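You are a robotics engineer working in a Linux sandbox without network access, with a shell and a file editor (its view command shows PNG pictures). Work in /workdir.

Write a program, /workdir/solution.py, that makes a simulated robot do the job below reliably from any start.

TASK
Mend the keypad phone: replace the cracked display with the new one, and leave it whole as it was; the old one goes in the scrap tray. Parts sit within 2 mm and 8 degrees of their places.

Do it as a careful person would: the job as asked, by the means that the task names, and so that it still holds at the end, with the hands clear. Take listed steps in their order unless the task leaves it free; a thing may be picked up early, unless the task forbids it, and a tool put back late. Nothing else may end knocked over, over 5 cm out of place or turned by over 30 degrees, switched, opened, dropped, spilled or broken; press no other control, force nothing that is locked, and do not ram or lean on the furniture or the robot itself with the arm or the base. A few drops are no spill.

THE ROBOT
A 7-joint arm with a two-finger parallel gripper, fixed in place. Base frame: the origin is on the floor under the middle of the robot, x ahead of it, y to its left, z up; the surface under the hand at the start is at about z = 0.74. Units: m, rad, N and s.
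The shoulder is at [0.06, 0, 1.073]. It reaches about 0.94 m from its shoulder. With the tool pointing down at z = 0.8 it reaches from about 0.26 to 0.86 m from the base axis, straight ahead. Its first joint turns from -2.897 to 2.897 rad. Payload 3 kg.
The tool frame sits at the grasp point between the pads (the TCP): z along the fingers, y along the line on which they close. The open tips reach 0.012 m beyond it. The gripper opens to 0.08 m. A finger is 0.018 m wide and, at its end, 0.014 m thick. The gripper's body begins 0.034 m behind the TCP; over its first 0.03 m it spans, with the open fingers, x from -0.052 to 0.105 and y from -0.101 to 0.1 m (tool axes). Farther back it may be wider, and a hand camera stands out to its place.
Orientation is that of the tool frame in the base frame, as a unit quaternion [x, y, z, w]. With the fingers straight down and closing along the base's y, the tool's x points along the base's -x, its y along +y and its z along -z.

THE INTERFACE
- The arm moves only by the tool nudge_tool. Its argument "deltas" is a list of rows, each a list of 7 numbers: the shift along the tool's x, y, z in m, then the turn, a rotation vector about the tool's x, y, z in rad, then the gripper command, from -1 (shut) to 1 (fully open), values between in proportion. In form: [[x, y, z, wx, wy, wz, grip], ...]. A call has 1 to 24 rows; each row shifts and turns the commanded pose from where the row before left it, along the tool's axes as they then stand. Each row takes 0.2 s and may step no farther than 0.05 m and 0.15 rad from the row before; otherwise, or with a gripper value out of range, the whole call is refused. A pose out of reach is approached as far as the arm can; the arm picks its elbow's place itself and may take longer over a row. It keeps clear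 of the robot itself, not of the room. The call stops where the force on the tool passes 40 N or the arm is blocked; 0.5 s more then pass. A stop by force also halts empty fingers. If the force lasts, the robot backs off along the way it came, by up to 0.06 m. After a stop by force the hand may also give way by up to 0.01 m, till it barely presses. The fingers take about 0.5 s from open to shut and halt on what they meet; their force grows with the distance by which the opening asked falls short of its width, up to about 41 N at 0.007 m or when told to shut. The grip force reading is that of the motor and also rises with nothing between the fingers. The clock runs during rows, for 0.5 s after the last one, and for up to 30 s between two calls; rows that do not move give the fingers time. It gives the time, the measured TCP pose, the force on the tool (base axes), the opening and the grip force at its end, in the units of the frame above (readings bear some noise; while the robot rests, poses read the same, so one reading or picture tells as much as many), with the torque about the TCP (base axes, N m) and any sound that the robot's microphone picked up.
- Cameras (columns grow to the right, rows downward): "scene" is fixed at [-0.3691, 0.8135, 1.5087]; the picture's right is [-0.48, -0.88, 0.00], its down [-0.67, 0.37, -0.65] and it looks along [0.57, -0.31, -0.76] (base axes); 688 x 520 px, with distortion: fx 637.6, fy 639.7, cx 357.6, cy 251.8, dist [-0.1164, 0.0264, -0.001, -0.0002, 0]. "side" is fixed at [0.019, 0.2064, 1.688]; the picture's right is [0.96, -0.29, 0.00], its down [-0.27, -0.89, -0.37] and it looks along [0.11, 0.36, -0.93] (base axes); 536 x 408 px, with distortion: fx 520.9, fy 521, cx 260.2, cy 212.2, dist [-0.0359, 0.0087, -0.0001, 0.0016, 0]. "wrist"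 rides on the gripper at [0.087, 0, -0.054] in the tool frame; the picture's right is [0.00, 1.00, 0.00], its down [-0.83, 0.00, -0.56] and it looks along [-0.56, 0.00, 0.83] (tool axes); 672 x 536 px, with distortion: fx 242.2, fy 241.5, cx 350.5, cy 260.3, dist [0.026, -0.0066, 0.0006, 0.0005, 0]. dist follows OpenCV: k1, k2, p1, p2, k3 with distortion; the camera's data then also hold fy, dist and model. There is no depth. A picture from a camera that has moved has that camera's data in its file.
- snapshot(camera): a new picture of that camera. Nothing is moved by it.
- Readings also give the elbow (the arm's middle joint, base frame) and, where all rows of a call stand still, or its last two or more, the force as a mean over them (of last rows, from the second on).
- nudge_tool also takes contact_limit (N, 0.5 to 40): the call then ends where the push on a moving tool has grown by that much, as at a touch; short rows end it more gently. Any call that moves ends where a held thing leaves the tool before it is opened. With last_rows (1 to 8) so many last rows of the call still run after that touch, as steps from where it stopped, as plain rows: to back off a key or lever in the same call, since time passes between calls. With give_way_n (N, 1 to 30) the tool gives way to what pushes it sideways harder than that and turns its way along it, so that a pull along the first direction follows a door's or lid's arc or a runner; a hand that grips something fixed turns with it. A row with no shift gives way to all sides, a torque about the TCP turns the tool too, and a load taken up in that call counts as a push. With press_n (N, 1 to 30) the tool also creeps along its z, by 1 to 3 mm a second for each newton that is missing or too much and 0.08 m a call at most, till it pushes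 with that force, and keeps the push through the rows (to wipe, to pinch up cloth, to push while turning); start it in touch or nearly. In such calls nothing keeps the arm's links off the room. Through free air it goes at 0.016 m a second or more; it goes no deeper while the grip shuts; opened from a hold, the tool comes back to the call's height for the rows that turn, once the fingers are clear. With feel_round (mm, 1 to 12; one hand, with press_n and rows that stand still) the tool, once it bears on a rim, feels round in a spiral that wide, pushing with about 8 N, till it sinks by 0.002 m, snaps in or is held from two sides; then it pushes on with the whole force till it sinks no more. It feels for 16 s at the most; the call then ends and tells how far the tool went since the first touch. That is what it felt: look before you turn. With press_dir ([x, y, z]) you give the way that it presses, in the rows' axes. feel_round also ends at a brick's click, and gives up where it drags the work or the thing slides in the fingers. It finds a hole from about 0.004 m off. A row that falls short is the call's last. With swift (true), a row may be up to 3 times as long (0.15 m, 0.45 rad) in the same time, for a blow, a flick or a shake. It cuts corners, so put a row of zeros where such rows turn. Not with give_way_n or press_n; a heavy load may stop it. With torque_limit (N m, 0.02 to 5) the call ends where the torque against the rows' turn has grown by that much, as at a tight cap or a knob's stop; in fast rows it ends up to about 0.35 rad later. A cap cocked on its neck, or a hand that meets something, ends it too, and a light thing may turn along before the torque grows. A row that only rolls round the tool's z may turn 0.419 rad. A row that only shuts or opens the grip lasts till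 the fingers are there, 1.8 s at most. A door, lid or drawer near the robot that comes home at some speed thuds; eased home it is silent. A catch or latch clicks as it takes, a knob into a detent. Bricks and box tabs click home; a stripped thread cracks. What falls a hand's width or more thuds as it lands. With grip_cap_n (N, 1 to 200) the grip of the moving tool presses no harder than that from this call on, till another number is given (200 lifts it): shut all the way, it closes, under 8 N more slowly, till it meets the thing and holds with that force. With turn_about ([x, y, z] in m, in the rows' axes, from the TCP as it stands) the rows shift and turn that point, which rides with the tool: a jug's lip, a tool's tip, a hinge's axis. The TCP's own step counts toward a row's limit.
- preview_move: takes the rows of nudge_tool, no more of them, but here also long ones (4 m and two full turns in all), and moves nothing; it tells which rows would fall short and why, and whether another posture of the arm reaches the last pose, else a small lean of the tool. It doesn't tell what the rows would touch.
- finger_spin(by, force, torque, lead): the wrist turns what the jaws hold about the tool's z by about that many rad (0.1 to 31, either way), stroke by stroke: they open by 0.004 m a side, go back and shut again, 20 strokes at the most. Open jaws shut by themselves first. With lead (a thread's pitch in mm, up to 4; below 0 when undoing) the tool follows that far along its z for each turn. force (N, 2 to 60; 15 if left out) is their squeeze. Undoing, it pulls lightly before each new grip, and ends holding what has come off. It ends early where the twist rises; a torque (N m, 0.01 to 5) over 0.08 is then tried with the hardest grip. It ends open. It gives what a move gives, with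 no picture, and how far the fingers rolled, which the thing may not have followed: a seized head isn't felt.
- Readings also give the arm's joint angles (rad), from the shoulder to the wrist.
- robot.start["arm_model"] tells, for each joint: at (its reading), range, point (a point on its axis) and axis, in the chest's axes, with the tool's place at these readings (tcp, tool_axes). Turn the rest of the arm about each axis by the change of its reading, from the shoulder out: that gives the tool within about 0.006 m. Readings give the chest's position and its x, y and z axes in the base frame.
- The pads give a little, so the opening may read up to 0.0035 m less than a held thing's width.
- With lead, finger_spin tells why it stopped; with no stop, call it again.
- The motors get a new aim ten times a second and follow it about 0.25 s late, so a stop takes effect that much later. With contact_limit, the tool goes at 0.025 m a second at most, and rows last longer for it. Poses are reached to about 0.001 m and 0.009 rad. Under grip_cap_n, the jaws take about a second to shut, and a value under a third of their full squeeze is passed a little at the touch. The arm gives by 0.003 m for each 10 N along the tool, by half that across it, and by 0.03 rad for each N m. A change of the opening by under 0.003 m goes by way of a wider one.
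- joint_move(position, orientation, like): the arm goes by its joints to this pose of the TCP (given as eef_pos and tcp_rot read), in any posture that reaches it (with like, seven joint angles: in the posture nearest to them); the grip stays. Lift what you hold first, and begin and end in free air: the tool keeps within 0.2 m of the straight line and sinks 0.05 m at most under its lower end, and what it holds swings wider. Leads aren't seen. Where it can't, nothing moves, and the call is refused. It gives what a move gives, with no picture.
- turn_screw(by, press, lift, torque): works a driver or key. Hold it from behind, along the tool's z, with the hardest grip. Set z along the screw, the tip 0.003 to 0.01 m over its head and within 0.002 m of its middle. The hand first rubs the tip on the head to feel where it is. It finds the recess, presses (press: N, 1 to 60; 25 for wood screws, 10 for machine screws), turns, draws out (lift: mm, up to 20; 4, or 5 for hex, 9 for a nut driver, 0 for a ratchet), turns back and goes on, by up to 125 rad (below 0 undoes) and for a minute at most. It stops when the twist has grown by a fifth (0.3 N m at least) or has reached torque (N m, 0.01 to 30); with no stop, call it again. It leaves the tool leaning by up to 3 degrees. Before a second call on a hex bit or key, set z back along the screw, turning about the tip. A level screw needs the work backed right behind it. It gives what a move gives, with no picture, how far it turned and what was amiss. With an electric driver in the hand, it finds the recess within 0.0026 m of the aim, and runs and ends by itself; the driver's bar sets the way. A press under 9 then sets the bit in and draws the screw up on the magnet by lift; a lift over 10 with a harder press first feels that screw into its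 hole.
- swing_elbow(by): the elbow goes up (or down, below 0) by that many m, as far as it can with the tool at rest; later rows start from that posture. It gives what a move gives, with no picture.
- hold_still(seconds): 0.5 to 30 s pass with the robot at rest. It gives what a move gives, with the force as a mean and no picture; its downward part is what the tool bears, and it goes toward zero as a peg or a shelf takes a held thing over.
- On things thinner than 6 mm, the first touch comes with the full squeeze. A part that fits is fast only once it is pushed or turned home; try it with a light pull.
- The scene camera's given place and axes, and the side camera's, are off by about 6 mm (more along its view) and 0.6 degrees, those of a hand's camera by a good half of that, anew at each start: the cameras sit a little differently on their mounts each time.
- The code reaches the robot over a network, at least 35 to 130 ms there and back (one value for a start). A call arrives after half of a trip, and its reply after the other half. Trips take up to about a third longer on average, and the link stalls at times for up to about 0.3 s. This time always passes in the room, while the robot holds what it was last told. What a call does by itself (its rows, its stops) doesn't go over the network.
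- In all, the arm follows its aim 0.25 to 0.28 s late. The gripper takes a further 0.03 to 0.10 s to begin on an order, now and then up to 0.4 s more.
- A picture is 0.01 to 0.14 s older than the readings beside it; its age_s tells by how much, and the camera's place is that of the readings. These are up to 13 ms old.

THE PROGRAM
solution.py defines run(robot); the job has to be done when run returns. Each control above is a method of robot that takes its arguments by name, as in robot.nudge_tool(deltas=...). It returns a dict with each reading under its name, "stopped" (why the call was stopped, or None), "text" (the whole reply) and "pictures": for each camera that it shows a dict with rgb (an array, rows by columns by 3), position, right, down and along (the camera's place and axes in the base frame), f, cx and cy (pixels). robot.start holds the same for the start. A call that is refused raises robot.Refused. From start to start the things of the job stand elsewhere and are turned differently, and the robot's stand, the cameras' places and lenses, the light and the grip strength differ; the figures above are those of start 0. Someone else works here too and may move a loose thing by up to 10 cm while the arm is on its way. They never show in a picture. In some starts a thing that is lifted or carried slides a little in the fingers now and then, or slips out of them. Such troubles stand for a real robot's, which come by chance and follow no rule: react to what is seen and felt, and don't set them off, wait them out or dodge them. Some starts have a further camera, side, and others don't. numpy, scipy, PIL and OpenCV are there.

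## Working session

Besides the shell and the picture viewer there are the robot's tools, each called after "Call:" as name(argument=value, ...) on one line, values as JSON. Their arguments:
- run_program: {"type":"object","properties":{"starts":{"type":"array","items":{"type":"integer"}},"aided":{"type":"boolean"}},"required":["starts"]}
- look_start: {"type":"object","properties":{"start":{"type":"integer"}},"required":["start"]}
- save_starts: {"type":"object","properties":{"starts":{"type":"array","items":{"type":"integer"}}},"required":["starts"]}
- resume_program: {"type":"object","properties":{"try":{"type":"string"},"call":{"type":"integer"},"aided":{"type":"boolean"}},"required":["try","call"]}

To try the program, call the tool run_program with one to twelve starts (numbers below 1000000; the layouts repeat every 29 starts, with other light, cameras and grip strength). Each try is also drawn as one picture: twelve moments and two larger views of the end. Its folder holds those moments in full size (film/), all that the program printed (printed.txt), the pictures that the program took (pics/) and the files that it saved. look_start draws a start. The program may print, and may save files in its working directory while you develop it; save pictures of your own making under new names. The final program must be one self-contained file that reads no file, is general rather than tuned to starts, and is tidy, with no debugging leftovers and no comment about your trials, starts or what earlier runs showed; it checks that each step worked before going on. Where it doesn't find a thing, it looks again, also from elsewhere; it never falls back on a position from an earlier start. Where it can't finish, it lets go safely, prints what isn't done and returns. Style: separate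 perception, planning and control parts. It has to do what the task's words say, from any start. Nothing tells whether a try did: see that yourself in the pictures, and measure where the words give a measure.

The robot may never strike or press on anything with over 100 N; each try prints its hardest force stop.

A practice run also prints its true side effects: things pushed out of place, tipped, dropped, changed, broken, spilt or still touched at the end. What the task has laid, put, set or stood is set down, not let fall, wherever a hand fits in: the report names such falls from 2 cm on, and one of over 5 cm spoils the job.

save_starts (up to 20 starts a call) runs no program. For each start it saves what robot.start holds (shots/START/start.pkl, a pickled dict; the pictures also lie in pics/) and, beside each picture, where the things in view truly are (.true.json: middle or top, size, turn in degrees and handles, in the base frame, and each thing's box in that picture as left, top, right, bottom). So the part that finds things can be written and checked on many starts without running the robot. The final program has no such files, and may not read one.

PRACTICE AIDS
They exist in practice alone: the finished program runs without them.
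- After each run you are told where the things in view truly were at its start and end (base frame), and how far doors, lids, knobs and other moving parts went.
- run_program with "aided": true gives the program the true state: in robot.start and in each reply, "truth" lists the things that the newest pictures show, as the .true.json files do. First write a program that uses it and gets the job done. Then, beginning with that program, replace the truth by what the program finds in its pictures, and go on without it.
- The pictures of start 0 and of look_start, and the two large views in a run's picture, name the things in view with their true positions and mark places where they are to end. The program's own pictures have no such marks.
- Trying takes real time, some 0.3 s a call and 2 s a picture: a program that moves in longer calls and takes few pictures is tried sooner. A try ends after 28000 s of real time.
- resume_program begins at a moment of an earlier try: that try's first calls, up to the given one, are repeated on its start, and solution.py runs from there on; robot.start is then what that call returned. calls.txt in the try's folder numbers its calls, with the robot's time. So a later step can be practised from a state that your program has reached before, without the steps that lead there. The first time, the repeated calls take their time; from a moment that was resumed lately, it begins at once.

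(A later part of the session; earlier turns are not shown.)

Call:
run_program(starts=[23,1,5], aided=true)

```text
start 23: the program ran to its end; ended at 278 s after 150 calls; force stops 0; side effects: none; picture: runs/017_start23/film.png
truly, at the start (base frame, m): new display middle [0.679, 0.434, 0.755], turned 36.0 degrees; keypad middle [0.57, 0.522, 0.774], turned 0.0 degrees; menu rocker middle [0.57, 0.538, 0.777], turned 0.0 degrees; display frame middle [0.57, 0.575, 0.773], turned 0.0 degrees; front cover middle [0.57, 0.55, 0.774], turned 0.0 degrees; cracked display middle [0.57, 0.571, 0.772], turned 0.0 degrees; scrap top [0.687, 0.605, 0.744], turned -146.0 degrees; corner block middle [0.149, 0.43, 0.753], turned 0.0 degrees; nylon washer middle [0.212, 0.431, 0.755], turned 0.0 degrees; corner block middle [0.152, 0.496, 0.753], turned 90.0 degrees; nylon washer middle [0.212, 0.497, 0.755], turned 0.0 degrees; pressure plate middle [-0.015, 0.45, 0.756], turned 0.0 degrees; thumb nut middle [0.257, 0.479, 0.752], turned 180.0 degrees; corner block middle [0.152, 0.564, 0.753], turned 180.0 degrees; fittings board middle [0.2, 0.53, 0.746], turned 0.0 degrees; nylon washer middle [0.212, 0.563, 0.755], turned 0.0 degrees
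truly, at the end (base frame, m): new display middle [0.679, 0.434, 0.755], turned 36.0 degrees; ear speaker middle [0.415, 0.469, 0.749], turned 0.0 degrees; keypad middle [0.376, 0.627, 0.757], turned 0.0 degrees; menu rocker middle [0.376, 0.642, 0.76], turned 0.0 degrees; display frame middle [0.415, 0.445, 0.748], turned 0.0 degrees; front cover middle [0.45, 0.589, 0.757], turned 0.0 degrees; cracked display middle [0.67, 0.59, 0.746], turned 134.0 degrees; scrap top [0.687, 0.605, 0.744], turned -146.0 degrees; work rest middle [0.415, 0.535, 0.75], turned 0.0 degrees; display rest middle [0.679, 0.434, 0.746], turned 33.0 degrees; scrap tray middle [0.687, 0.605, 0.751], turned -146.0 degrees; thumb nut middle [0.257, 0.479, 0.752], turned 180.0 degrees; thumb nut middle [0.257, 0.532, 0.752], turned 180.0 degrees; keypad phone leaflet middle [0.561, 0.8, 0.873], turned 0.0 degrees; thumb nut middle [0.257, 0.584, 0.752], turned 180.0 degrees; thumb nut middle [0.257, 0.637, 0.752], turned 180.0 degrees
.1
   held frame vs prior [ 0.14 -0.36  0.06 -0.09 -0.54  0.09] m 0.97 op 0.0391
   lay [414.83 419.44 745.02   0.07  -0.05   0.25] miss [-2.14  0.48 -0.34  0.05 -0.07 -0.02] #84
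== set_aside frame #84 t=144.3 pic 24
   locate frame vs guess [-0.02 -0.08 -0.1  -1.07 -0.19  0.03] m 0.94 [414.7  439.22 749.85] 
      truth display frame ([0.415, 0.445, 0.748], 0.0, 0, [0.745, 0.75])
== scrap old display #88 t=149.3 pic 26
   locate display vs phone [ 0.27 -0.49  0.45 -0.32  0.03  0.09] m 0.94  crack 27.4
      truth cracked display ([0.57, 0.571, 0.772], 0.0, 0, [0.77, 0.774])
   grasp #102 miss [ 0.15 -0.12 -0.33 -0.14  0.17 -0.05] [570.3 570.6 784.5] F [-0.81, -0.51, -0.05] op 0.0352 16.8   t 168.9
   held display vs prior [ 0.1   0.61  0.17  0.42 -0.11 -0.15] m 0.86 op 0.0352
   locate tray [ 687.16  604.98  739.63    0.01   -0.75 -145.96] m 0.84
   held display vs prior [-0.01 -0.04  0.02 -0.15  0.08  0.08] m 0.94 op 0.0352
   lay [685.04 604.47 758.28  -9.82 -23.1  132.05] miss [ 0.47 -0.55  0.01 -0.09  0.05  0.24] #113
== scrap old display #113 t=187.0 pic 31
   locate display vs guess [-0.05  4.7  -4.93  1.83 -0.97 -0.2 ] m 0.58 [667.56 587.62 748.75] crack 25.6
      truth cracked display ([0.67, 0.59, 0.746], 134.0, 0, [0.744, 0.748])
   candidates display [(np.float64(0.77), [679.0, 435.0, 757.0], 36), (np.float64(0.51), [670.0, 591.0, 747.0], 134), (np.float64(0.49), [375.0, 623.0, 757.0], 2), (np.float64(0.48), [415.0, 440.0, 750.0], 0)]
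   locate display vs guess [-0.58 -2.56 -0.52  0.7   0.83 -1.19] m 0.48 [374.4  620.2  756.04] crack 25.2
      truth cracked display ([0.67, 0.59, 0.746], 134.0, 0, [0.744, 0.748])
   candidates display [(np.float64(0.96), [679.0, 435.0, 757.0], 36), (np.float64(0.74), [670.0, 591.0, 747.0], 134), (np.float64(0.63), [378.0, 618.0, 761.0], 90), (np.float64(0.58), [415.0, 441.0, 750.0], 0)]
   locate display vs guess [ 1.89  0.44 -2.71  0.84  2.07 -0.02] m 0.41 [377.16 619.74 758.48] crack 23.3
      truth cracked display ([0.67, 0.59, 0.746], 134.0, 0, [0.744, 0.748])
   locate display vs guess [-6.67 -5.35 -2.54 -2.96  1.68 -1.52] m 0.29 [375.16 616.   770.52] crack 15.3
      truth cracked display ([0.67, 0.59, 0.746], 134.0, 0, [0.744, 0.748])
   locate display vs guess [ 6.1   2.63 -2.8  -2.23  2.4  -0.89] m 0.43 [374.63 623.09 755.5 ] crack 22.9
      truth cracked display ([0.67, 0.59, 0.746], 134.0, 0, [0.744, 0.748])
NOT DONE Stuck('the old display is not to be seen')
calls 150 pics 48 sim 277.9 real 316

start 1: the program ran to its end; ended at 563 s after 354 calls; force stops 0; side effects: none; picture: runs/017_start1/film.png
truly, at the start (base frame, m): new display middle [0.32, -0.545, 0.755], turned -98.0 degrees; keypad middle [0.422, -0.42, 0.774], turned -90.0 degrees; menu rocker middle [0.438, -0.42, 0.777], turned -90.0 degrees; display frame middle [0.475, -0.42, 0.773], turned -90.0 degrees; front cover middle [0.45, -0.42, 0.774], turned -90.0 degrees; cracked display middle [0.471, -0.42, 0.772], turned -90.0 degrees; scrap top [0.505, -0.575, 0.744], turned -90.0 degrees; nylon washer middle [0.397, -0.062, 0.755], turned -90.0 degrees; thumb nut middle [0.379, -0.107, 0.752], turned 90.0 degrees; thumb nut middle [0.432, -0.107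, 0.752], turned 90.0 degrees; nylon washer middle [0.463, -0.062, 0.755], turned -90.0 degrees; corner block middle [0.396, -0.002, 0.753], turned 0.0 degrees; nylon washer middle [0.331, -0.062, 0.755], turned -90.0 degrees; fittings board middle [0.43, -0.05, 0.746], turned -90.0 degrees; corner block middle [0.464, -0.002, 0.753], turned 90.0 degrees; corner block middle [0.33, 0.001, 0.753], turned -90.0 degrees
truly, at the end (base frame, m): new display middle [0.471, -0.42, 0.772], turned -90.0 degrees; keypad middle [0.422, -0.42, 0.774], turned -90.0 degrees; menu rocker middle [0.438, -0.42, 0.777], turned -90.0 degrees; display frame middle [0.475, -0.42, 0.773], turned -90.0 degrees; front cover middle [0.45, -0.42, 0.774], turned -90.0 degrees; cracked display middle [0.506, -0.576, 0.746], turned -90.0 degrees; scrap top [0.505, -0.575, 0.744], turned -90.0 degrees; work rest middle [0.435, -0.265, 0.75], turned -90.0 degrees; display rest middle [0.32, -0.545, 0.746], turned -101.0 degrees; scrap tray middle [0.505, -0.575, 0.751], turned -90.0 degrees; thumb nut middle [0.379, -0.107, 0.752], turned 90.0 degrees; thumb nut middle [0.432, -0.107, 0.752], turned 90.0 degrees; thumb nut middle [0.484, -0.107, 0.752], turned 90.0 degrees; keypad phone leaflet middle [0.7, -0.433, 0.873], turned -90.0 degrees; thumb nut middle [0.537, -0.107, 0.752], turned 90.0 degrees; nylon washer middle [0.397, -0.062, 0.755], turned -90.0 degrees
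50.1 pic 57
   locate frame vs phone [-0.02 -0.31  0.32  0.06 -0.26 -0.01] m 0.89  
      truth display frame ([0.475, -0.42, 0.773], -90.0, 0, [0.77, 0.775])
== install speaker #281 t=455.1 pic 59
   locate speaker vs phone [ 0.03 -0.14  0.18 -0.71 -0.21  0.25] m 1.00  
      truth ear speaker ([0.499, -0.42, 0.774], -89.0, 0, [0.772, 0.776])
== install keypad #285 t=460.9 pic 61
   locate keypad vs guess [-0.16  0.12  0.1   0.01 -0.14  0.02] m 0.95 [ 524.18 -224.3   761.07] 
      truth keypad ([0.526, -0.224, 0.757], -90.0, 0, [0.753, 0.761])
   grasp #299 miss [ 0.07 -0.14  0.39 -0.03 -0.16  0.08] [ 525.3 -224.4  767.5] F [0.24, -0.05, 0.36] op 0.0391 19.0   t 480.1
   held keypad vs prior [ 0.07  0.28  0.28  0.1  -0.94  0.14] m 0.89 op 0.0391
   held keypad vs prior [ 0.01 -0.22  0.13 -0.15 -0.09 -0.  ] m 0.94 op 0.0391
      slide [ 0.23 -0.45  1.51  1.9   1.82 -0.05] F [ 0.49 -0.02  2.43]
      slide [ 0.36 -0.78  0.69  0.17  0.11  0.08] F [2.21 1.7  1.99]
      slide [ 0.32 -0.74  0.58 -0.06 -0.12 -0.03] F [-1.5   1.29  5.3 ]
   tuck (1, -1) True #311
== install keypad #314 t=504.7 pic 65
   locate keypad vs phone [ 0.33 -0.42  0.25 -0.11  0.16 -0.1 ] m 0.97  
      truth keypad ([0.422, -0.42, 0.774], -90.0, 0, [0.77, 0.778])
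== install rocker #318 t=509.6 pic 67
   locate rocker vs phone [ 0.38 -0.4   0.07  1.45 -0.24 -0.24] m 0.96  
      truth menu rocker ([0.438, -0.42, 0.777], -90.0, 0, [0.775, 0.78])
== install cover #322 t=515.5 pic 69
   locate cover vs guess [-0.09  0.07 -0.03 -0.05 -0.11 -0.03] m 0.94 [ 489.93 -299.72  760.08] 
      truth front cover ([0.49, -0.3, 0.757], -90.0, 0, [0.753, 0.761])
   grasp #333 miss [-0.28 -0.28  0.52 -0.16  0.07 -0.08] [ 490.2 -300.   765.8] F [0.19, -0.09, -0.09] op 0.0495 32.9   t 531.5
   held cover vs prior [ 0.39  1.23  0.97 -0.01 -2.25  0.07] m 0.86 op 0.0495
   held cover vs prior [-0.02 -0.08  0.04 -0.03 -0.67 -0.02] m 0.89 op 0.0495
      slide [ 0.61  0.24  1.42 -0.72  1.55  0.13] F [ 2.4  -4.08  1.74]
      slide [ 0.6  -0.14  1.12 -0.15  0.17  0.23] F [ 3.14 -6.28  2.82]
      #345 8 {'press_n': 12} [ 448.7 -420.8  782.4] F [-1.15, -1.43, 11.71] op 0.0498 33.0  snap t 551.5
      slide [ 0.61 -0.04  0.52  0.3  -0.29 -0.02] F [-1.15 -1.43 11.71]
   tuck (1, 1) True #345
== install cover #348 t=555.5 pic 73
   locate cover vs phone [ 0.26 -0.15  0.15  0.31 -0.04  0.01] m 0.91  
      truth front cover ([0.45, -0.42, 0.774], -90.0, 0, [0.77, 0.778])
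MENDED
calls 354 pics 75 sim 563.1 real 616

start 5: the program ran to its end; ended at 411 s after 267 calls; force stops 0; side effects: none; picture: runs/017_start5/film.png
truly, at the start (base frame, m): new display middle [0.702, 0.387, 0.755], turned 19.0 degrees; keypad middle [0.57, 0.422, 0.774], turned 0.0 degrees; menu rocker middle [0.57, 0.438, 0.777], turned 0.0 degrees; display frame middle [0.57, 0.475, 0.773], turned 0.0 degrees; front cover middle [0.57, 0.45, 0.774], turned 0.0 degrees; cracked display middle [0.57, 0.471, 0.772], turned 0.0 degrees; scrap top [0.725, 0.505, 0.744], turned 0.0 degrees; work rest middle [0.415, 0.435, 0.75], turned 0.0 degrees; thumb nut middle [0.257, 0.379, 0.752], turned 180.0 degrees; thumb nut middle [0.257, 0.432, 0.752], turned 180.0 degrees; thumb nut middle [0.257, 0.484, 0.752], turned 180.0 degrees; nylon washer middle [0.212, 0.397, 0.755], turned 0.0 degrees; nylon washer middle [0.212, 0.331, 0.755], turned 0.0 degrees; nylon washer middle [0.212, 0.463, 0.755], turned 0.0 degrees; thumb nut middle [0.257, 0.537, 0.752], turned 180.0 degrees; fittings board middle [0.2, 0.43, 0.746], turned 0.0 degrees
truly, at the end (base frame, m): new display middle [0.57, 0.471, 0.772], turned 0.0 degrees; keypad middle [0.57, 0.422, 0.774], turned 0.0 degrees; menu rocker middle [0.57, 0.438, 0.777], turned 0.0 degrees; display frame middle [0.57, 0.475, 0.773], turned 0.0 degrees; front cover middle [0.57, 0.45, 0.774], turned 0.0 degrees; cracked display middle [0.718, 0.5, 0.746], turned 127.0 degrees; scrap top [0.725, 0.505, 0.744], turned 0.0 degrees; work rest middle [0.415, 0.435, 0.75], turned 0.0 degrees; display rest middle [0.702, 0.387, 0.746], turned 16.0 degrees; scrap tray middle [0.725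, 0.505, 0.751], turned 0.0 degrees; thumb nut middle [0.257, 0.379, 0.752], turned 180.0 degrees; thumb nut middle [0.257, 0.432, 0.752], turned 180.0 degrees; keypad phone leaflet middle [0.559, 0.696, 0.873], turned 1.0 degrees; thumb nut middle [0.257, 0.484, 0.752], turned 180.0 degrees; thumb nut middle [0.257, 0.537, 0.752], turned 180.0 degrees; nylon washer middle [0.212, 0.397, 0.755], turned 0.0 degrees
(1, 1) True #184
== install frame #187 t=297.8 pic 47
   locate frame vs phone [ 0.08  0.01  0.54 -0.54  0.08 -0.21] m 0.92  
      truth display frame ([0.57, 0.475, 0.773], 0.0, 0, [0.77, 0.775])
== install speaker #191 t=302.6 pic 49
   locate speaker vs phone [ 0.52  0.33 -0.31 -0.21  0.51 -0.1 ] m 1.00  
      truth ear speaker ([0.57, 0.499, 0.774], 0.0, 0, [0.772, 0.776])
== install keypad #195 t=308.4 pic 51
   locate keypad vs guess [ 0.03  0.28 -0.51  0.19 -0.31 -0.05] m 0.95 [375.46 525.8  761.47] 
      truth keypad ([0.375, 0.527, 0.757], 0.0, 0, [0.753, 0.761])
   grasp #204 miss [-0.8  -0.28  0.1  -0.17 -0.03 -0.09] [375.7 527.8 768.2] F [-0.02, 0.23, -0.24] op 0.039 20.7   t 322.2
   held keypad vs prior [-0.03 -0.04  0.46  0.06 -0.22 -0.14] m 0.92 op 0.039
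   held keypad vs prior [-0.02 -0.13  0.08 -0.21 -0.04  0.05] m 0.92 op 0.039
      slide [ 0.35 -0.66  1.81  1.87  1.93  0.02] F [-0.79  0.69  2.55]
      slide [ 0.54 -0.57  0.32  0.25 -0.01 -0.06] F [-1.42  0.2   1.83]
      slide [ 0.46 -0.39  0.12  0.17 -0.09  0.03] F [ 0.06 -0.86  5.54]
   tuck (1, -1) True #216
== install keypad #219 t=346.3 pic 55
   locate keypad vs phone [ 0.32 -0.01  0.24 -0.    0.06  0.04] m 0.94  
      truth keypad ([0.57, 0.422, 0.774], 0.0, 0, [0.77, 0.778])
== install rocker #223 t=351.2 pic 57
   locate rocker vs phone [ 0.4  -0.37  0.16  1.08  0.    0.13] m 1.00  
      truth menu rocker ([0.57, 0.438, 0.777], 0.0, 0, [0.775, 0.78])
== install cover #227 t=357.0 pic 59
   locate cover vs guess [-0.03  0.16  0.13 -0.05  0.08 -0.  ] m 0.93 [449.4  489.12 760.92] 
      truth front cover ([0.449, 0.489, 0.757], 0.0, 0, [0.753, 0.761])
   grasp #246 miss [-0.1   0.34 -0.44 -0.36 -0.14 -0.04] [449.1 489.2 767.6] F [0.15, 0.05, 0.05] op 0.0495 21.1   t 380.9
   held cover vs prior [ 0.04  0.12 -0.08  0.05 -0.73 -0.08] m 0.86 op 0.0495
   held cover vs prior [-0.03 -0.02 -0.07 -0.07  0.04  0.05] m 0.89 op 0.0495
      slide [-0.51  0.07  1.41 -0.92  1.66 -0.07] F [2.21 1.34 1.79]
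      #257 9 {'press_n': 2.5} [570.1 449.8 784.8] F [3.62, 4.68, 2.02] op 0.0495 21.3  snap t 398.0
      slide [-0.    0.31  0.1   0.06  0.04  0.08] F [3.62 4.68 2.02]
      slide [-0.    0.31  0.1   0.05  0.04 -0.08] F [-3.7  -1.24 12.35]
   tuck (1, 1) True #258
== install cover #261 t=403.9 pic 63
   locate cover vs phone [-0.25  0.06  0.41  0.16  0.14  0.  ] m 0.86  
      truth front cover ([0.57, 0.45, 0.774], 0.0, 0, [0.77, 0.778])
MENDED
calls 267 pics 65 sim 411.4 real 472
```

```bash
cd /workdir; ls runs | tail -3; cut -c1-210 runs/*_start23/printed.txt
```

```text
017_start1
017_start23
017_start5
place_phone [567.6  553.31 765.29   0.     0.    -0.03]
calibrate [array([569.97, 549.65, 769.53,   0.  ,   0.  ,   0.18]), array([414.8 , 534.28, 739.71,   0.  ,   0.  ,   0.24])] mount [-1.89  1.01 -5.61  0.42 -0.11 -0.22] digits 259
   candidates tray [(np.float64(0.64), [684.0, 604.0, 762.0], -147), (np.float64(0.52), [701.0, 615.0, 756.0], -146), (np.float64(0.49), [668.0, 593.0, 756.0], 34)]
   candidates display [(np.float64(0.86), [679.0, 435.0, 757.0], 36), (np.float64(0.53), [574.0, 531.0, 775.0], 88)]
== set_aside cover #22 t=37.0 pic 11
   locate cover vs phone [ 0.05  0.03  0.14  0.19 -0.08 -0.02] m 0.93  
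      truth front cover ([0.57, 0.55, 0.774], 0.0, 0, [0.77, 0.778])
   grasp #31 miss [ 0.53  0.1  -0.33 -0.08  0.03  0.08] [569.9 549.1 783.9] F [-0.74, 0.16, -0.06] op 0.0497 29.6   t 63.2
      #32 8  [570.8 548.2 789.2] F [0.0, -0.4, 0.4] op 0.0498 30.2  pop t 65.4
   held cover vs prior [ 0.03  0.16 -0.26  0.05  0.09  0.06] m 0.91 op 0.0498
   lay [450.03 589.49 752.51   0.05   0.09   0.14] miss [-0.05 -0.49  0.2  -0.09 -0.05  0.1 ] #39
== set_aside cover #39 t=75.7 pic 14
   locate cover vs guess [ 0.14 -0.27 -0.1   0.17 -0.04  0.08] m 0.97 [450.18 589.19 760.07] 
      truth front cover ([0.45, 0.589, 0.757], 0.0, 0, [0.753, 0.761])
== set_aside keypad #43 t=80.7 pic 16
   locate keypad vs phone [ 0.05 -0.21  0.3  -0.03  0.02  0.08] m 0.94  
      truth keypad ([0.57, 0.522, 0.774], 0.0, 0, [0.77, 0.778])
   grasp #53 miss [ 0.65  0.02 -0.17 -0.22  0.05 -0.06] [570.1 521.3 785.2] F [0.03, 0.08, -0.21] op 0.0393 17.0   t 96.3
   held keypad vs prior [ 0.07 -0.02  0.04  0.05 -0.34  0.06] m 0.93 op 0.0393
   lay [375.32 654.11 752.35  -0.03  -0.1    0.38] miss [-0.5  -1.07  0.33  0.1   0.04 -0.14] #61
== set_aside keypad #61 t=109.5 pic 19
   locate keypad vs guess [ 0.21 -0.47  0.31  0.06 -0.19 -0.04] m 0.96 [375.68 624.93 761.06] 
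      truth keypad ([0.376, 0.627, 0.757], 0.0, 0, [0.753, 0.761])
== set_aside frame #65 t=114.4 pic 21
   locate frame vs phone [-0.1  -0.29  0.26 -0.37  0.1   0.13] m 0.93  
      truth display frame ([0.57, 0.575, 0.773], 0.0, 0, [0.77, 0.775])
   grasp #76 miss [ 0.05 -0.28  0.59 -0.38 -0.05  0.15] [570.1 571.4 783.1] F [-0.12, 0.06, -0.3] op 0.0391 16.9   t 130.9
      #77 8  [569.2 571.2 789.4] F [-0.4, 0.2, -0.3] op 0.0391 17.1  pop t 133.1
   held frame vs prior [ 0.14 -0.36  0.06 -0.09 -0.54  0.09] m 0.97 op 0.0391
   lay [414.83 419.44 745.02   0.07  -0.05   0.25] miss [-2.14  0.48 -0.34  0.05 -0.07 -0.02] #84
== set_aside frame #84 t=144.3 pic 24
   locate frame vs guess [-0.02 -0.08 -0.1  -1.07 -0.19  0.03] m 0.94 [414.7  439.22 749.85] 
      truth display frame ([0.415, 0.445, 0.748], 0.0, 0, [0.745, 0.75])
== scrap old display #88 t=149.3 pic 26
   locate display vs phone [ 0.27 -0.49  0.45 -0.32  0.03  0.09] m 0.94  crack 27.4
      truth cracked display ([0.57, 0.571, 0.772], 0.0, 0, [0.77, 0.774])
   grasp #102 miss [ 0.15 -0.12 -0.33 -0.14  0.17 -0.05] [570.3 570.6 784.5] F [-0.81, -0.51, -0.05] op 0.0352 16.8   t 168.9
   held display vs prior [ 0.1   0.61  0.17  0.42 -0.11 -0.15] m 0.86 op 0.0352
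   locate tray [ 687.16  604.98  739.63    0.01   -0.75 -145.96] m 0.84
   held display vs prior [-0.01 -0.04  0.02 -0.15  0.08  0.08] m 0.94 op 0.0352
   lay [685.04 604.47 758.28  -9.82 -23.1  132.05] miss [ 0.47 -0.55  0.01 -0.09  0.05  0.24] #113
== scrap old display #113 t=187.0 pic 31
   locate display vs guess [-0.05  4.7  -4.93  1.83 -0.97 -0.2 ] m 0.58 [667.56 587.62 748.75] crack 25.6
      truth cracked display ([0.67, 0.59, 0.746], 134.0, 0, [0.744, 0.748])
   candidates display [(np.float64(0.77), [679.0, 435.0, 757.0], 36), (np.float64(0.51), [670.0, 591.0, 747.0], 134), (np.float64(0.49), [375.0, 623.0, 757.0], 2), (np.float64(0.48), [415.0, 440.0, 750.0], 0)]
   locate display vs guess [-0.58 -2.56 -0.52  0.7   0.83 -1.19] m 0.48 [374.4  620.2  756.04] crack 25.2
      truth cracked display ([0.67, 0.59, 0.746], 134.0, 0, [0.744, 0.748])
   candidates display [(np.float64(0.96), [679.0, 435.0, 757.0], 36), (np.float64(0.74), [670.0, 591.0, 747.0], 134), (np.float64(0.63), [378.0, 618.0, 761.0], 90), (np.float64(0.58), [415.0, 441.0, 750.0], 0)]
   locate display vs guess [ 1.89  0.44 -2.71  0.84  2.07 -0.02] m 0.41 [377.16 619.74 758.48] crack 23.3
      truth cracked display ([0.67, 0.59, 0.746], 134.0, 0, [0.744, 0.748])
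   locate display vs guess [-6.67 -5.35 -2.54 -2.96  1.68 -1.52] m 0.29 [375.16 616.   770.52] crack 15.3
      truth cracked display ([0.67, 0.59, 0.746], 134.0, 0, [0.744, 0.748])
   locate display vs guess [ 6.1   2.63 -2.8  -2.23  2.4  -0.89] m 0.43 [374.63 623.09 755.5 ] crack 22.9
      truth cracked display ([0.67, 0.59, 0.746], 134.0, 0, [0.744, 0.748])
NOT DONE Stuck('the old display is not to be seen')
calls 150 pics 48 sim 277.9 real 316
```

```bash
cd /workdir; grep -v truth runs/017_start1/printed.txt | cut -c1-190 | head -120; echo; grep -v truth runs/017_start5/printed.txt | cut -c1-190 | head -62
```

```text
place_phone [ 453.73 -421.67  767.21   -0.     -0.    -90.04]
calibrate [array([ 449.67, -419.99,  769.51,    0.  ,    0.  ,  -89.72]), array([ 434.16, -264.7 ,  739.89,    0.  ,    0.  ,  -89.73])] mount [ 0.28 -1.8  -4.9   0.12  0.32 -0.14] digits 26
   candidates tray [(np.float64(0.54), [499.0, -574.0, 761.0], 89)]
   candidates tray [(np.float64(0.69), [506.0, -574.0, 761.0], -90), (np.float64(0.47), [507.0, -588.0, 761.0], 91)]
   candidates display [(np.float64(0.8), [320.0, -546.0, 757.0], -97), (np.float64(0.47), [319.0, -543.0, 749.0], -97), (np.float64(0.45), [413.0, -412.0, 777.0], -90)]
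== set_aside cover #30 t=49.8 pic 15
   locate cover vs phone [ 0.08 -0.09  0.28  0.1   0.23  0.01] m 0.87  
   grasp #42 miss [ 0.66  0.12  0.29 -0.11 -0.02  0.06] [ 448.9 -420.   783.4] F [2.35, 1.75, -0.01] op 0.0499 32.6   t 80.1
      #43 8  [ 448.6 -420.9  790.9] F [0.3, -1.0, -0.1] op 0.0499 32.9  pop t 82.3
   held cover vs prior [-0.01  0.39 -0.29  0.23 -0.13  0.08] m 0.90 op 0.0499
   lay [ 490.14 -299.43  753.09   -0.1     0.25  -89.69] miss [-0.86 -0.02 -0.21 -0.1   0.22 -0.04] #50
== set_aside cover #50 t=92.9 pic 18
   locate cover vs guess [ 0.39 -0.25 -0.65  0.46 -0.03 -0.01] m 0.94 [ 489.86 -299.83  760.11] 
== set_aside keypad #54 t=97.8 pic 20
   locate keypad vs phone [-0.26 -0.29  0.13  0.07  0.23  0.1 ] m 0.97  
   grasp #63 miss [-0.64 -0.28 -0.36  0.23  0.07 -0.19] [ 422.5 -420.2  785.2] F [0.05, -0.02, 0.03] op 0.0389 18.4   t 112.0
   held keypad vs prior [ 0.02 -0.    0.16  0.05 -0.    0.19] m 0.96 op 0.0389
   lay [ 552.66 -224.09  752.72    0.12    0.05  -89.58] miss [ 0.82 -0.05  0.19 -0.11 -0.05 -0.14] #71
== set_aside keypad #71 t=125.3 pic 23
   locate keypad vs guess [ 0.2   0.1  -0.11  0.01 -0.23 -0.02] m 0.97 [ 524.05 -224.48  760.97] 
== set_aside frame #75 t=130.2 pic 25
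   locate frame vs phone [ 0.12 -0.06 -0.09  0.16  0.21  0.16] m 0.92  
   grasp #85 miss [-0.73  0.15 -0.08 -0.02  0.05  0.22] [ 472.3 -419.9  783.4] F [-0.02, 0.14, -0.03] op 0.039 18.5   t 145.7
      #86 8  [ 471.8 -420.1  789.8] F [-0.4, 0.8, 0.5] op 0.039 19.0  pop t 147.9
   held frame vs prior [ 0.03 -0.09  0.53 -0.11 -0.1   0.09] m 0.91 op 0.039
   lay [ 317.11 -265.11  744.75    0.11    0.1   -89.68] miss [ 0.05  0.14  0.14 -0.13 -0.   -0.05] #93
== set_aside frame #93 t=158.8 pic 28
   locate frame vs guess [ 0.23  0.05  0.25 -0.81 -0.42  0.01] m 0.95 [ 337.01 -265.2   749.9 ] 
== scrap old display #97 t=163.7 pic 30
   locate display vs phone [ 0.16 -0.58  0.41 -0.21  0.41 -0.03] m 0.86  crack 38.1
   grasp #106 miss [-0.35 -0.25 -0.19 -0.05 -0.21  0.02] [ 471.  -420.4  784.3] F [0.03, 0.08, -0.03] op 0.0349 18.2   t 177.8
   held display vs prior [ 0.12 -0.04 -0.02 -0.06 -0.62  0.07] m 0.91 op 0.0349
   locate tray [ 505.93 -575.08  739.55   -0.12    0.05  -89.69] m 0.74
   held display vs prior [-0.01  0.01  0.07  0.21 -0.09  0.05] m 0.90 op 0.0349
   lay [ 483.61 -576.28  744.21   -0.26   -0.49  -89.65] miss [ 0.27 -1.69 -0.1  -0.23 -0.    0.05] #117
== scrap old display #117 t=193.5 pic 35
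   locate display vs guess [-0.08  0.78 -0.8   0.07  0.56 -0.03] m 0.92 [ 505.88 -576.07  747.67] crack 36.3
== install new display #121 t=198.4 pic 37
   locate display vs guess [-0.6   0.15 -0.08  0.38 -0.48  0.02] m 0.98 [ 320.   -545.11  756.64] crack 3.3
   grasp #135 miss [-1.53 -0.73  0.64 -0.03  0.1  -0.31] [ 321.4 -546.   766. ] F [0.04, 0.06, 0.35] op 0.0351 18.2   t 218.1
   held display vs prior [ 0.12  0.67  0.7   0.17 -1.93  0.19] m 0.89 op 0.0351
   held display vs prior [ 0.06 -0.6   0.45 -0.25 -0.61 -0.11] m 0.90 op 0.0351
      slide [ 0.95  0.21  3.27 -2.12  1.82  0.19] F [-0.84  0.94  1.73]
      slide [-0.01  1.49  2.59  0.04  0.21 -0.21] F [-0.78  0.05  2.08]
      slide [ 0.14  0.92  2.48  0.15 -0.02 -0.21] F [1.24 2.49 6.16]
      slide [ 0.24 -0.83  2.39 -0.07 -0.48  0.02] F [-0.05  0.57  3.03]
      slide [ 0.26 -0.71  2.49  0.04 -0.13 -0.21] F [-1.43  1.81  5.85]
   tuck (1, 1) False #149
   held display vs prior [ 0.01 -0.33  0.23 -0.16 -0.13  0.01] m 0.91 op 0.0351
      slide [ 0.46 -0.15  2.58 -2.08 -2.09 -0.27] F [-2.54 -0.39  3.06]
      slide [-1.29  1.12  2.61  0.11 -0.38 -0.09] F [-0.71  0.63  2.47]
      slide [-0.89  1.22  2.51  0.11 -0.38 -0.09] F [-1.17  3.63  5.86]
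      slide [ 1.08 -0.87  2.71  0.23 -0.26  0.02] F [0.2  0.81 3.  ]
      slide [ 0.53 -0.74  2.72 -0.12 -0.03 -0.09] F [-2.08 -0.33  6.19]
   tuck (-1, 1) False #162
   held display vs prior [ 0.01 -0.12  0.08 -0.05 -0.03  0.02] m 0.91 op 0.0351
      slide [-0.12  0.59  3.78 -1.89  1.67 -0.14] F [-1.01  1.4   3.15]
      slide [ 1.22  1.62  2.61 -0.29  0.06 -0.06] F [ 0.23 -0.02  2.25]
      slide [ 0.97  1.24  2.69  0.29 -0.17  0.15] F [ 3.22 -1.58  5.54]
      slide [-0.21 -1.2   2.79  0.07 -0.29  0.38] F [0.03 0.66 3.25]
      slide [ 0.02 -0.8   2.69  0.06 -0.4   0.27] F [-2.5   1.67  5.78]
   tuck (1, 1) False #175
The new display: it does not go into its seat; trying again.
== recover new display #177 t=300.6 pic 43
   lay [ 388.57 -224.99  753.08    0.     -0.1   -89.56] miss [ 0.38  0.39 -8.21  0.06 -0.06 -0.17] #181
== install new display #181 t=307.6 pic 43
   locate display vs guess [ 0.21  1.01 -3.49 12.51 -0.05 -0.03] m 0.86 [ 410.17 -225.03  753.71] crack 2.0
   grasp #196 miss [ 0.07  0.23  0.36  0.05 -0.17 -0.05] [ 408.  -224.8  763.1] F [-0.11, 0.11, 0.17] op 0.0351 18.3   t 326.5
   held display vs prior [ 0.02 -0.46  0.24  0.51  0.3  -0.07] m 0.90 op 0.0351
   held display vs prior [ 0.01 -0.05  0.04 -0.   -0.2   0.01] m 0.91 op 0.0351
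      slide [-0.06 -0.28  2.18 -2.35  2.28 -0.01] F [-3.52  1.99  2.31]
      slide [ 0.48 -0.2   0.84 -0.29 -0.01 -0.11] F [-2.96 -0.41  1.83]
      slide [ 0.48 -0.17  0.74 -0.17 -0.01 -0.11] F [-3.49  0.61  5.84]
      slide [-0.29 -0.27  0.64 -0.17 -0.13 -0.11] F [-2.72 -1.2   2.06]
      slide [-0.32 -0.34  0.54 -0.06 -0.01 -0.11] F [-2.48  0.69  5.96]
   tuck (1, 1) True #212
== install new display #215 t=360.1 pic 47
   locate display vs phone [-0.22  0.16  0.21  0.08  0.06 -0.04] m 0.95  crack 2.2
== install frame #219 t=365.0 pic 49
   locate frame vs guess [ 0.08  0.23 -0.27  0.2  -0.02 -0.03] m 0.94 [ 337.21 -265.28  749.62] 
   grasp #231 miss [-0.27 -0.29  0.43 -0.09 -0.03 -0.04] [ 339.8 -265.5  758.2] F [-0.06, 0.04, 0.18] op 0.0386 18.7   t 382.5
   held frame vs prior [ 0.14 -0.11  0.64  0.2  -1.35  0.49] m 0.96 op 0.0386
   held frame vs prior [-0.01 -0.08  0.09 -0.05 -0.15  0.03] m 0.87 op 0.0386
      slide [ 0.03 -0.7   1.88 -2.01  1.72 -0.2 ] F [ 1.09 -5.08  2.09]
      slide [-0.04 -0.92  1.55 -0.31 -0.25 -0.1 ] F [ 1.56 -5.98  2.12]
      #247 10 {'press_n': 12} [ 471.4 -420.2  782.7] F [-2.69, -0.33, 12.03] op 0.0389 19.2  snap t 407.6
      slide [ 0.16 -0.82  0.45 -0.31 -0.25 -0.1 ] F [-2.69 -0.33 12.03]
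   tuck (1, 1) True #247
      #248 2  [ 471.3 -420.3  782.8] F [-1.0, -2.0, 4.5] op 0.0389 19.1  pop t 408.6
== install frame #250 t=411.6 pic 53
   locate frame vs phone [ 0.14 -0.42  0.1  -0.32 -0.21  0.04] m 0.91  
   grasp #261 miss [-1.07 -0.04 -0.5  -0.21  0.03 -0.02] [ 472.4 -420.   784. ] F [0.12, -0.04, 0.22] op 0.0389 19.5   t 427.0
   held frame vs prior [ 0.01 -0.3   0.29 -0.04  0.2  -0.24] m 0.93 op 0.0389
   held frame vs prior [-0.01 -0.1   0.09 -0.02 -0.    0.03] m 0.92 op 0.0389
      slide [-0.77 -0.79  1.53 -1.89  1.81 -0.15] F [ 0.01 -0.3   2.  ]
      #273 11 {'press_n': 2.5} [ 472.3 -419.8  784. ] F [-0.03, -3.24, 2.2] op 0.0389 19.0  snap t 443.8
      slide [-0.03 -0.87  0.47 -0.17 -0.03 -0.26] F [-0.03 -3.24  2.2 ]
      slide [ 0.05 -0.87  0.37 -0.17  0.09 -0.26] F [-4.53  1.88 12.11]
   tuck (1, 1) True #274
== install frame #277 t=450.1 pic 57
   locate frame vs phone [-0.02 -0.31  0.32  0.06 -0.26 -0.01] m 0.89  
== install speaker #281 t=455.1 pic 59
   locate speaker vs phone [ 0.03 -0.14  0.18 -0.71 -0.21  0.25] m 1.00  
== install keypad #285 t=460.9 pic 61
   locate keypad vs guess [-0.16  0.12  0.1   0.01 -0.14  0.02] m 0.95 [ 524.18 -224.3   761.07] 
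   grasp #299 miss [ 0.07 -0.14  0.39 -0.03 -0.16  0.08] [ 525.3 -224.4  767.5] F [0.24, -0.05, 0.36] op 0.0391 19.0   t 480.1
   held keypad vs prior [ 0.07  0.28  0.28  0.1  -0.94  0.14] m 0.89 op 0.0391
   held keypad vs prior [ 0.01 -0.22  0.13 -0.15 -0.09 -0.  ] m 0.94 op 0.0391
      slide [ 0.23 -0.45  1.51  1.9   1.82 -0.05] F [ 0.49 -0.02  2.43]
      slide [ 0.36 -0.78  0.69  0.17  0.11  0.08] F [2.21 1.7  1.99]
      slide [ 0.32 -0.74  0.58 -0.06 -0.12 -0.03] F [-1.5   1.29  5.3 ]
   tuck (1, -1) True #311
== install keypad #314 t=504.7 pic 65
   locate keypad vs phone [ 0.33 -0.42  0.25 -0.11  0.16 -0.1 ] m 0.97  
== install rocker #318 t=509.6 pic 67
   locate rocker vs phone [ 0.38 -0.4   0.07  1.45 -0.24 -0.24] m 0.96  
== install cover #322 t=515.5 pic 69
   locate cover vs guess [-0.09  0.07 -0.03 -0.05 -0.11 -0.03] m 0.94 [ 489.93 -299.72  760.08] 
   grasp #333 miss [-0.28 -0.28  0.52 -0.16  0.07 -0.08] [ 490.2 -300.   765.8] F [0.19, -0.09, -0.09] op 0.0495 32.9   t 531.5
   held cover vs prior [ 0.39  1.23  0.97 -0.01 -2.25  0.07] m 0.86 op 0.0495

place_phone [576.04 450.64 767.72   0.     0.    -0.44]
calibrate [array([569.93, 449.51, 770.21,   0.  ,   0.  ,   0.05]), array([414.63, 434.79, 740.51,   0.  ,   0.  ,   0.07])] mount [ 4.98  1.36 -2.48  0.27  0.2  -0.38] digits 259
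   candidates tray [(np.float64(0.48), [724.0, 500.0, 761.0], 179)]
   candidates tray [(np.float64(0.8), [725.0, 506.0, 762.0], -1), (np.float64(0.52), [739.0, 505.0, 764.0], -180)]
   candidates display [(np.float64(0.96), [702.0, 386.0, 757.0], 19), (np.float64(0.52), [573.0, 414.0, 777.0], -1), (np.float64(0.47), [570.0, 472.0, 774.0], 0)]
== set_aside cover #30 t=50.6 pic 15
   locate cover vs phone [0.17 0.13 0.34 0.26 0.11 0.04] m 0.90  
   grasp #42 miss [ 0.37 -0.17  0.04 -0.3   0.02  0.  ] [570.3 449.2 784.4] F [0.15, 0.03, 0.22] op 0.0497 21.8   t 81.0
      #43 8  [570.2 449.6 790.5] F [-0.2, -0.5, 0.5] op 0.0497 20.8  pop t 83.1
   held cover vs prior [-0.01  0.32 -0.14  0.05 -0.4  -0.12] m 0.87 op 0.0497
   lay [449.37 489.25 753.8   -0.12   0.09  -0.12] miss [ 0.55  0.17 -0.28 -0.09  0.11  0.19] #50
== set_aside cover #50 t=93.1 pic 18
   locate cover vs guess [ 0.02 -0.26 -0.67  0.35  0.12  0.08] m 0.94 [449.42 488.96 760.8 ] 
== set_aside keypad #54 t=98.0 pic 20
   locate keypad vs phone [ 0.02 -0.1   0.53 -0.18  0.04  0.02] m 0.94  
   grasp #63 miss [-0.65 -0.12  0.44 -0.04 -0.1  -0.1 ] [570.1 422.6 785.5] F [-0.2, 0.04, -0.07] op 0.0389 20.1   t 112.4
   held keypad vs prior [-0.07 -0.07 -0.02 -0.1  -0.01  0.  ] m 0.94 op 0.0389
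   lay [375.17 553.99 753.87   0.31  -0.09   0.17] miss [ 0.32 -0.71 -0.21  0.09 -0.31 -0.09] #71
== set_aside keypad #71 t=124.7 pic 23
   locate keypad vs guess [ 0.23  0.22 -0.12 -0.53  0.06 -0.05] m 0.94 [375.48 525.55 761.98] 
== set_aside frame #75 t=129.5 pic 25
   locate frame vs phone [-0.06 -0.26  0.48 -0.32  0.09  0.08] m 0.93  
   grasp #84 miss [-0.87 -0.13 -0.22  0.01  0.08 -0.04] [570.  472.2 784.8] F [0.13, -0.06, 0.15] op 0.0388 21.1   t 143.8
      #85 8  [570.5 471.2 790.9] F [0.9, 0.0, -0.8] op 0.0388 21.2  pop t 145.9
   held frame vs prior [-0.13  0.06 -0.19  0.3   0.13  0.06] m 0.93 op 0.0388
   lay [413.2  317.01 745.6   -0.02  -0.03   0.23] miss [ 0.77  1.65 -0.08  0.03  0.02 -0.15] #92
== set_aside frame #92 t=157.1 pic 28
   locate frame vs guess [ 0.22  0.08  0.09 -0.74  0.12 -0.04] m 0.94 [413.34 336.93 750.58] 
== scrap old display #96 t=162.0 pic 30
   locate display vs phone [-0.21 -0.08  0.31 -0.17 -0.01  0.04] m 0.94  crack 28.7
   grasp #109 miss [-0.83 -0.    0.12 -0.17  0.15  0.  ] [569.7 471.8 784.6] F [-0.29, -0.11, 0.01] op 0.0348 20.6   t 179.9
   held display vs prior [-0.15  0.26  0.09  0.44  0.02  0.14] m 0.87 op 0.0348
   locate tray [725.21 505.02 740.47  -0.07  -0.09   0.07] m 0.82
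   held display vs prior [-0.01 -0.01  0.01 -0.08  0.2   0.03] m 0.82 op 0.0348
   lay [735.16 513.04 752.05  -6.6  -12.44 126.91] miss [-0.04  0.2   0.84 -0.07  0.26 -0.03] #120
== scrap old display #120 t=197.6 pic 35
   locate display vs guess [ 0.22  0.39 -3.39 10.18 -0.61 -0.17] m 0.86 [718.47 500.48 748.62] crack 29.4
== install new display #124 t=201.3 pic 37
   locate display vs guess [ 0.03  0.18  0.06 -0.17 -0.44 -0.03] m 0.99 [702.4  386.61 757.37] crack 3.0
   grasp #133 miss [-0.21 -0.06 -0.33  0.02  0.18 -0.15] [702.4 386.8 767.7] F [-0.02, 0.06, 0.11] op 0.035 20.4   t 219.4
   held display vs prior [-0.15  0.03  0.5  -0.17 -0.08  0.15] m 0.82 op 0.035
   held display vs prior [-0.    0.02 -0.02  0.05 -0.04  0.09] m 0.88 op 0.035
      slide [ 0.38  0.38  0.57 -1.58  2.15  0.04] F [-1.02 -0.6   2.47]
      slide [ 0.22  0.59  0.04 -0.29  0.36  0.03] F [-2.61 -2.93  1.93]
      slide [ 0.28  0.55 -0.36 -0.04  0.12  0.03] F [-1.19 -1.13  5.65]
   tuck (1, 1) True #150
== install new display #153 t=248.8 pic 41
   locate display vs phone [ 0.39  0.21  0.43 -0.08  0.06 -0.  ] m 0.94  crack 2.6
== install frame #157 t=253.7 pic 43
   locate frame vs guess [-0.06  0.24 -0.3   0.07 -0.27 -0.09] m 0.94 [413.26 337.16 750.28] 
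   grasp #168 miss [ 0.69 -0.28 -0.31 -0.1   0.2   0.1 ] [413.5 338.8 759.6] F [-0.05, 0.04, 0.08] op 0.0385 20.8   t 269.5
   held frame vs prior [-0.09  0.07  0.22  0.7  -0.72  0.23] m 0.93 op 0.0385
   held frame vs prior [-0.01  0.05 -0.05 -0.25  0.34  0.1 ] m 0.87 op 0.0385
      #182 8 {'press_n': 2.5} [570.3 471.  784.8] F [0.54, -0.25, 1.04] op 0.0385 21.3  snap t 288.7
      slide [-0.23 -0.25  0.55 -1.81  1.74 -0.04] F [ 0.54 -0.25  1.04]
      slide [-0.01 -0.22  0.16  0.37  0.03 -0.12] F [3.48 1.83 2.43]
      slide [-0.01  0.18 -0.64  0.37  0.03 -0.2 ] F [-1.26 -3.54 11.77]
   tuck (1, 1) True #184
== install frame #187 t=297.8 pic 47
   locate frame vs phone [ 0.08  0.01  0.54 -0.54  0.08 -0.21] m 0.92  
== install speaker #191 t=302.6 pic 49
   locate speaker vs phone [ 0.52  0.33 -0.31 -0.21  0.51 -0.1 ] m 1.00  
```

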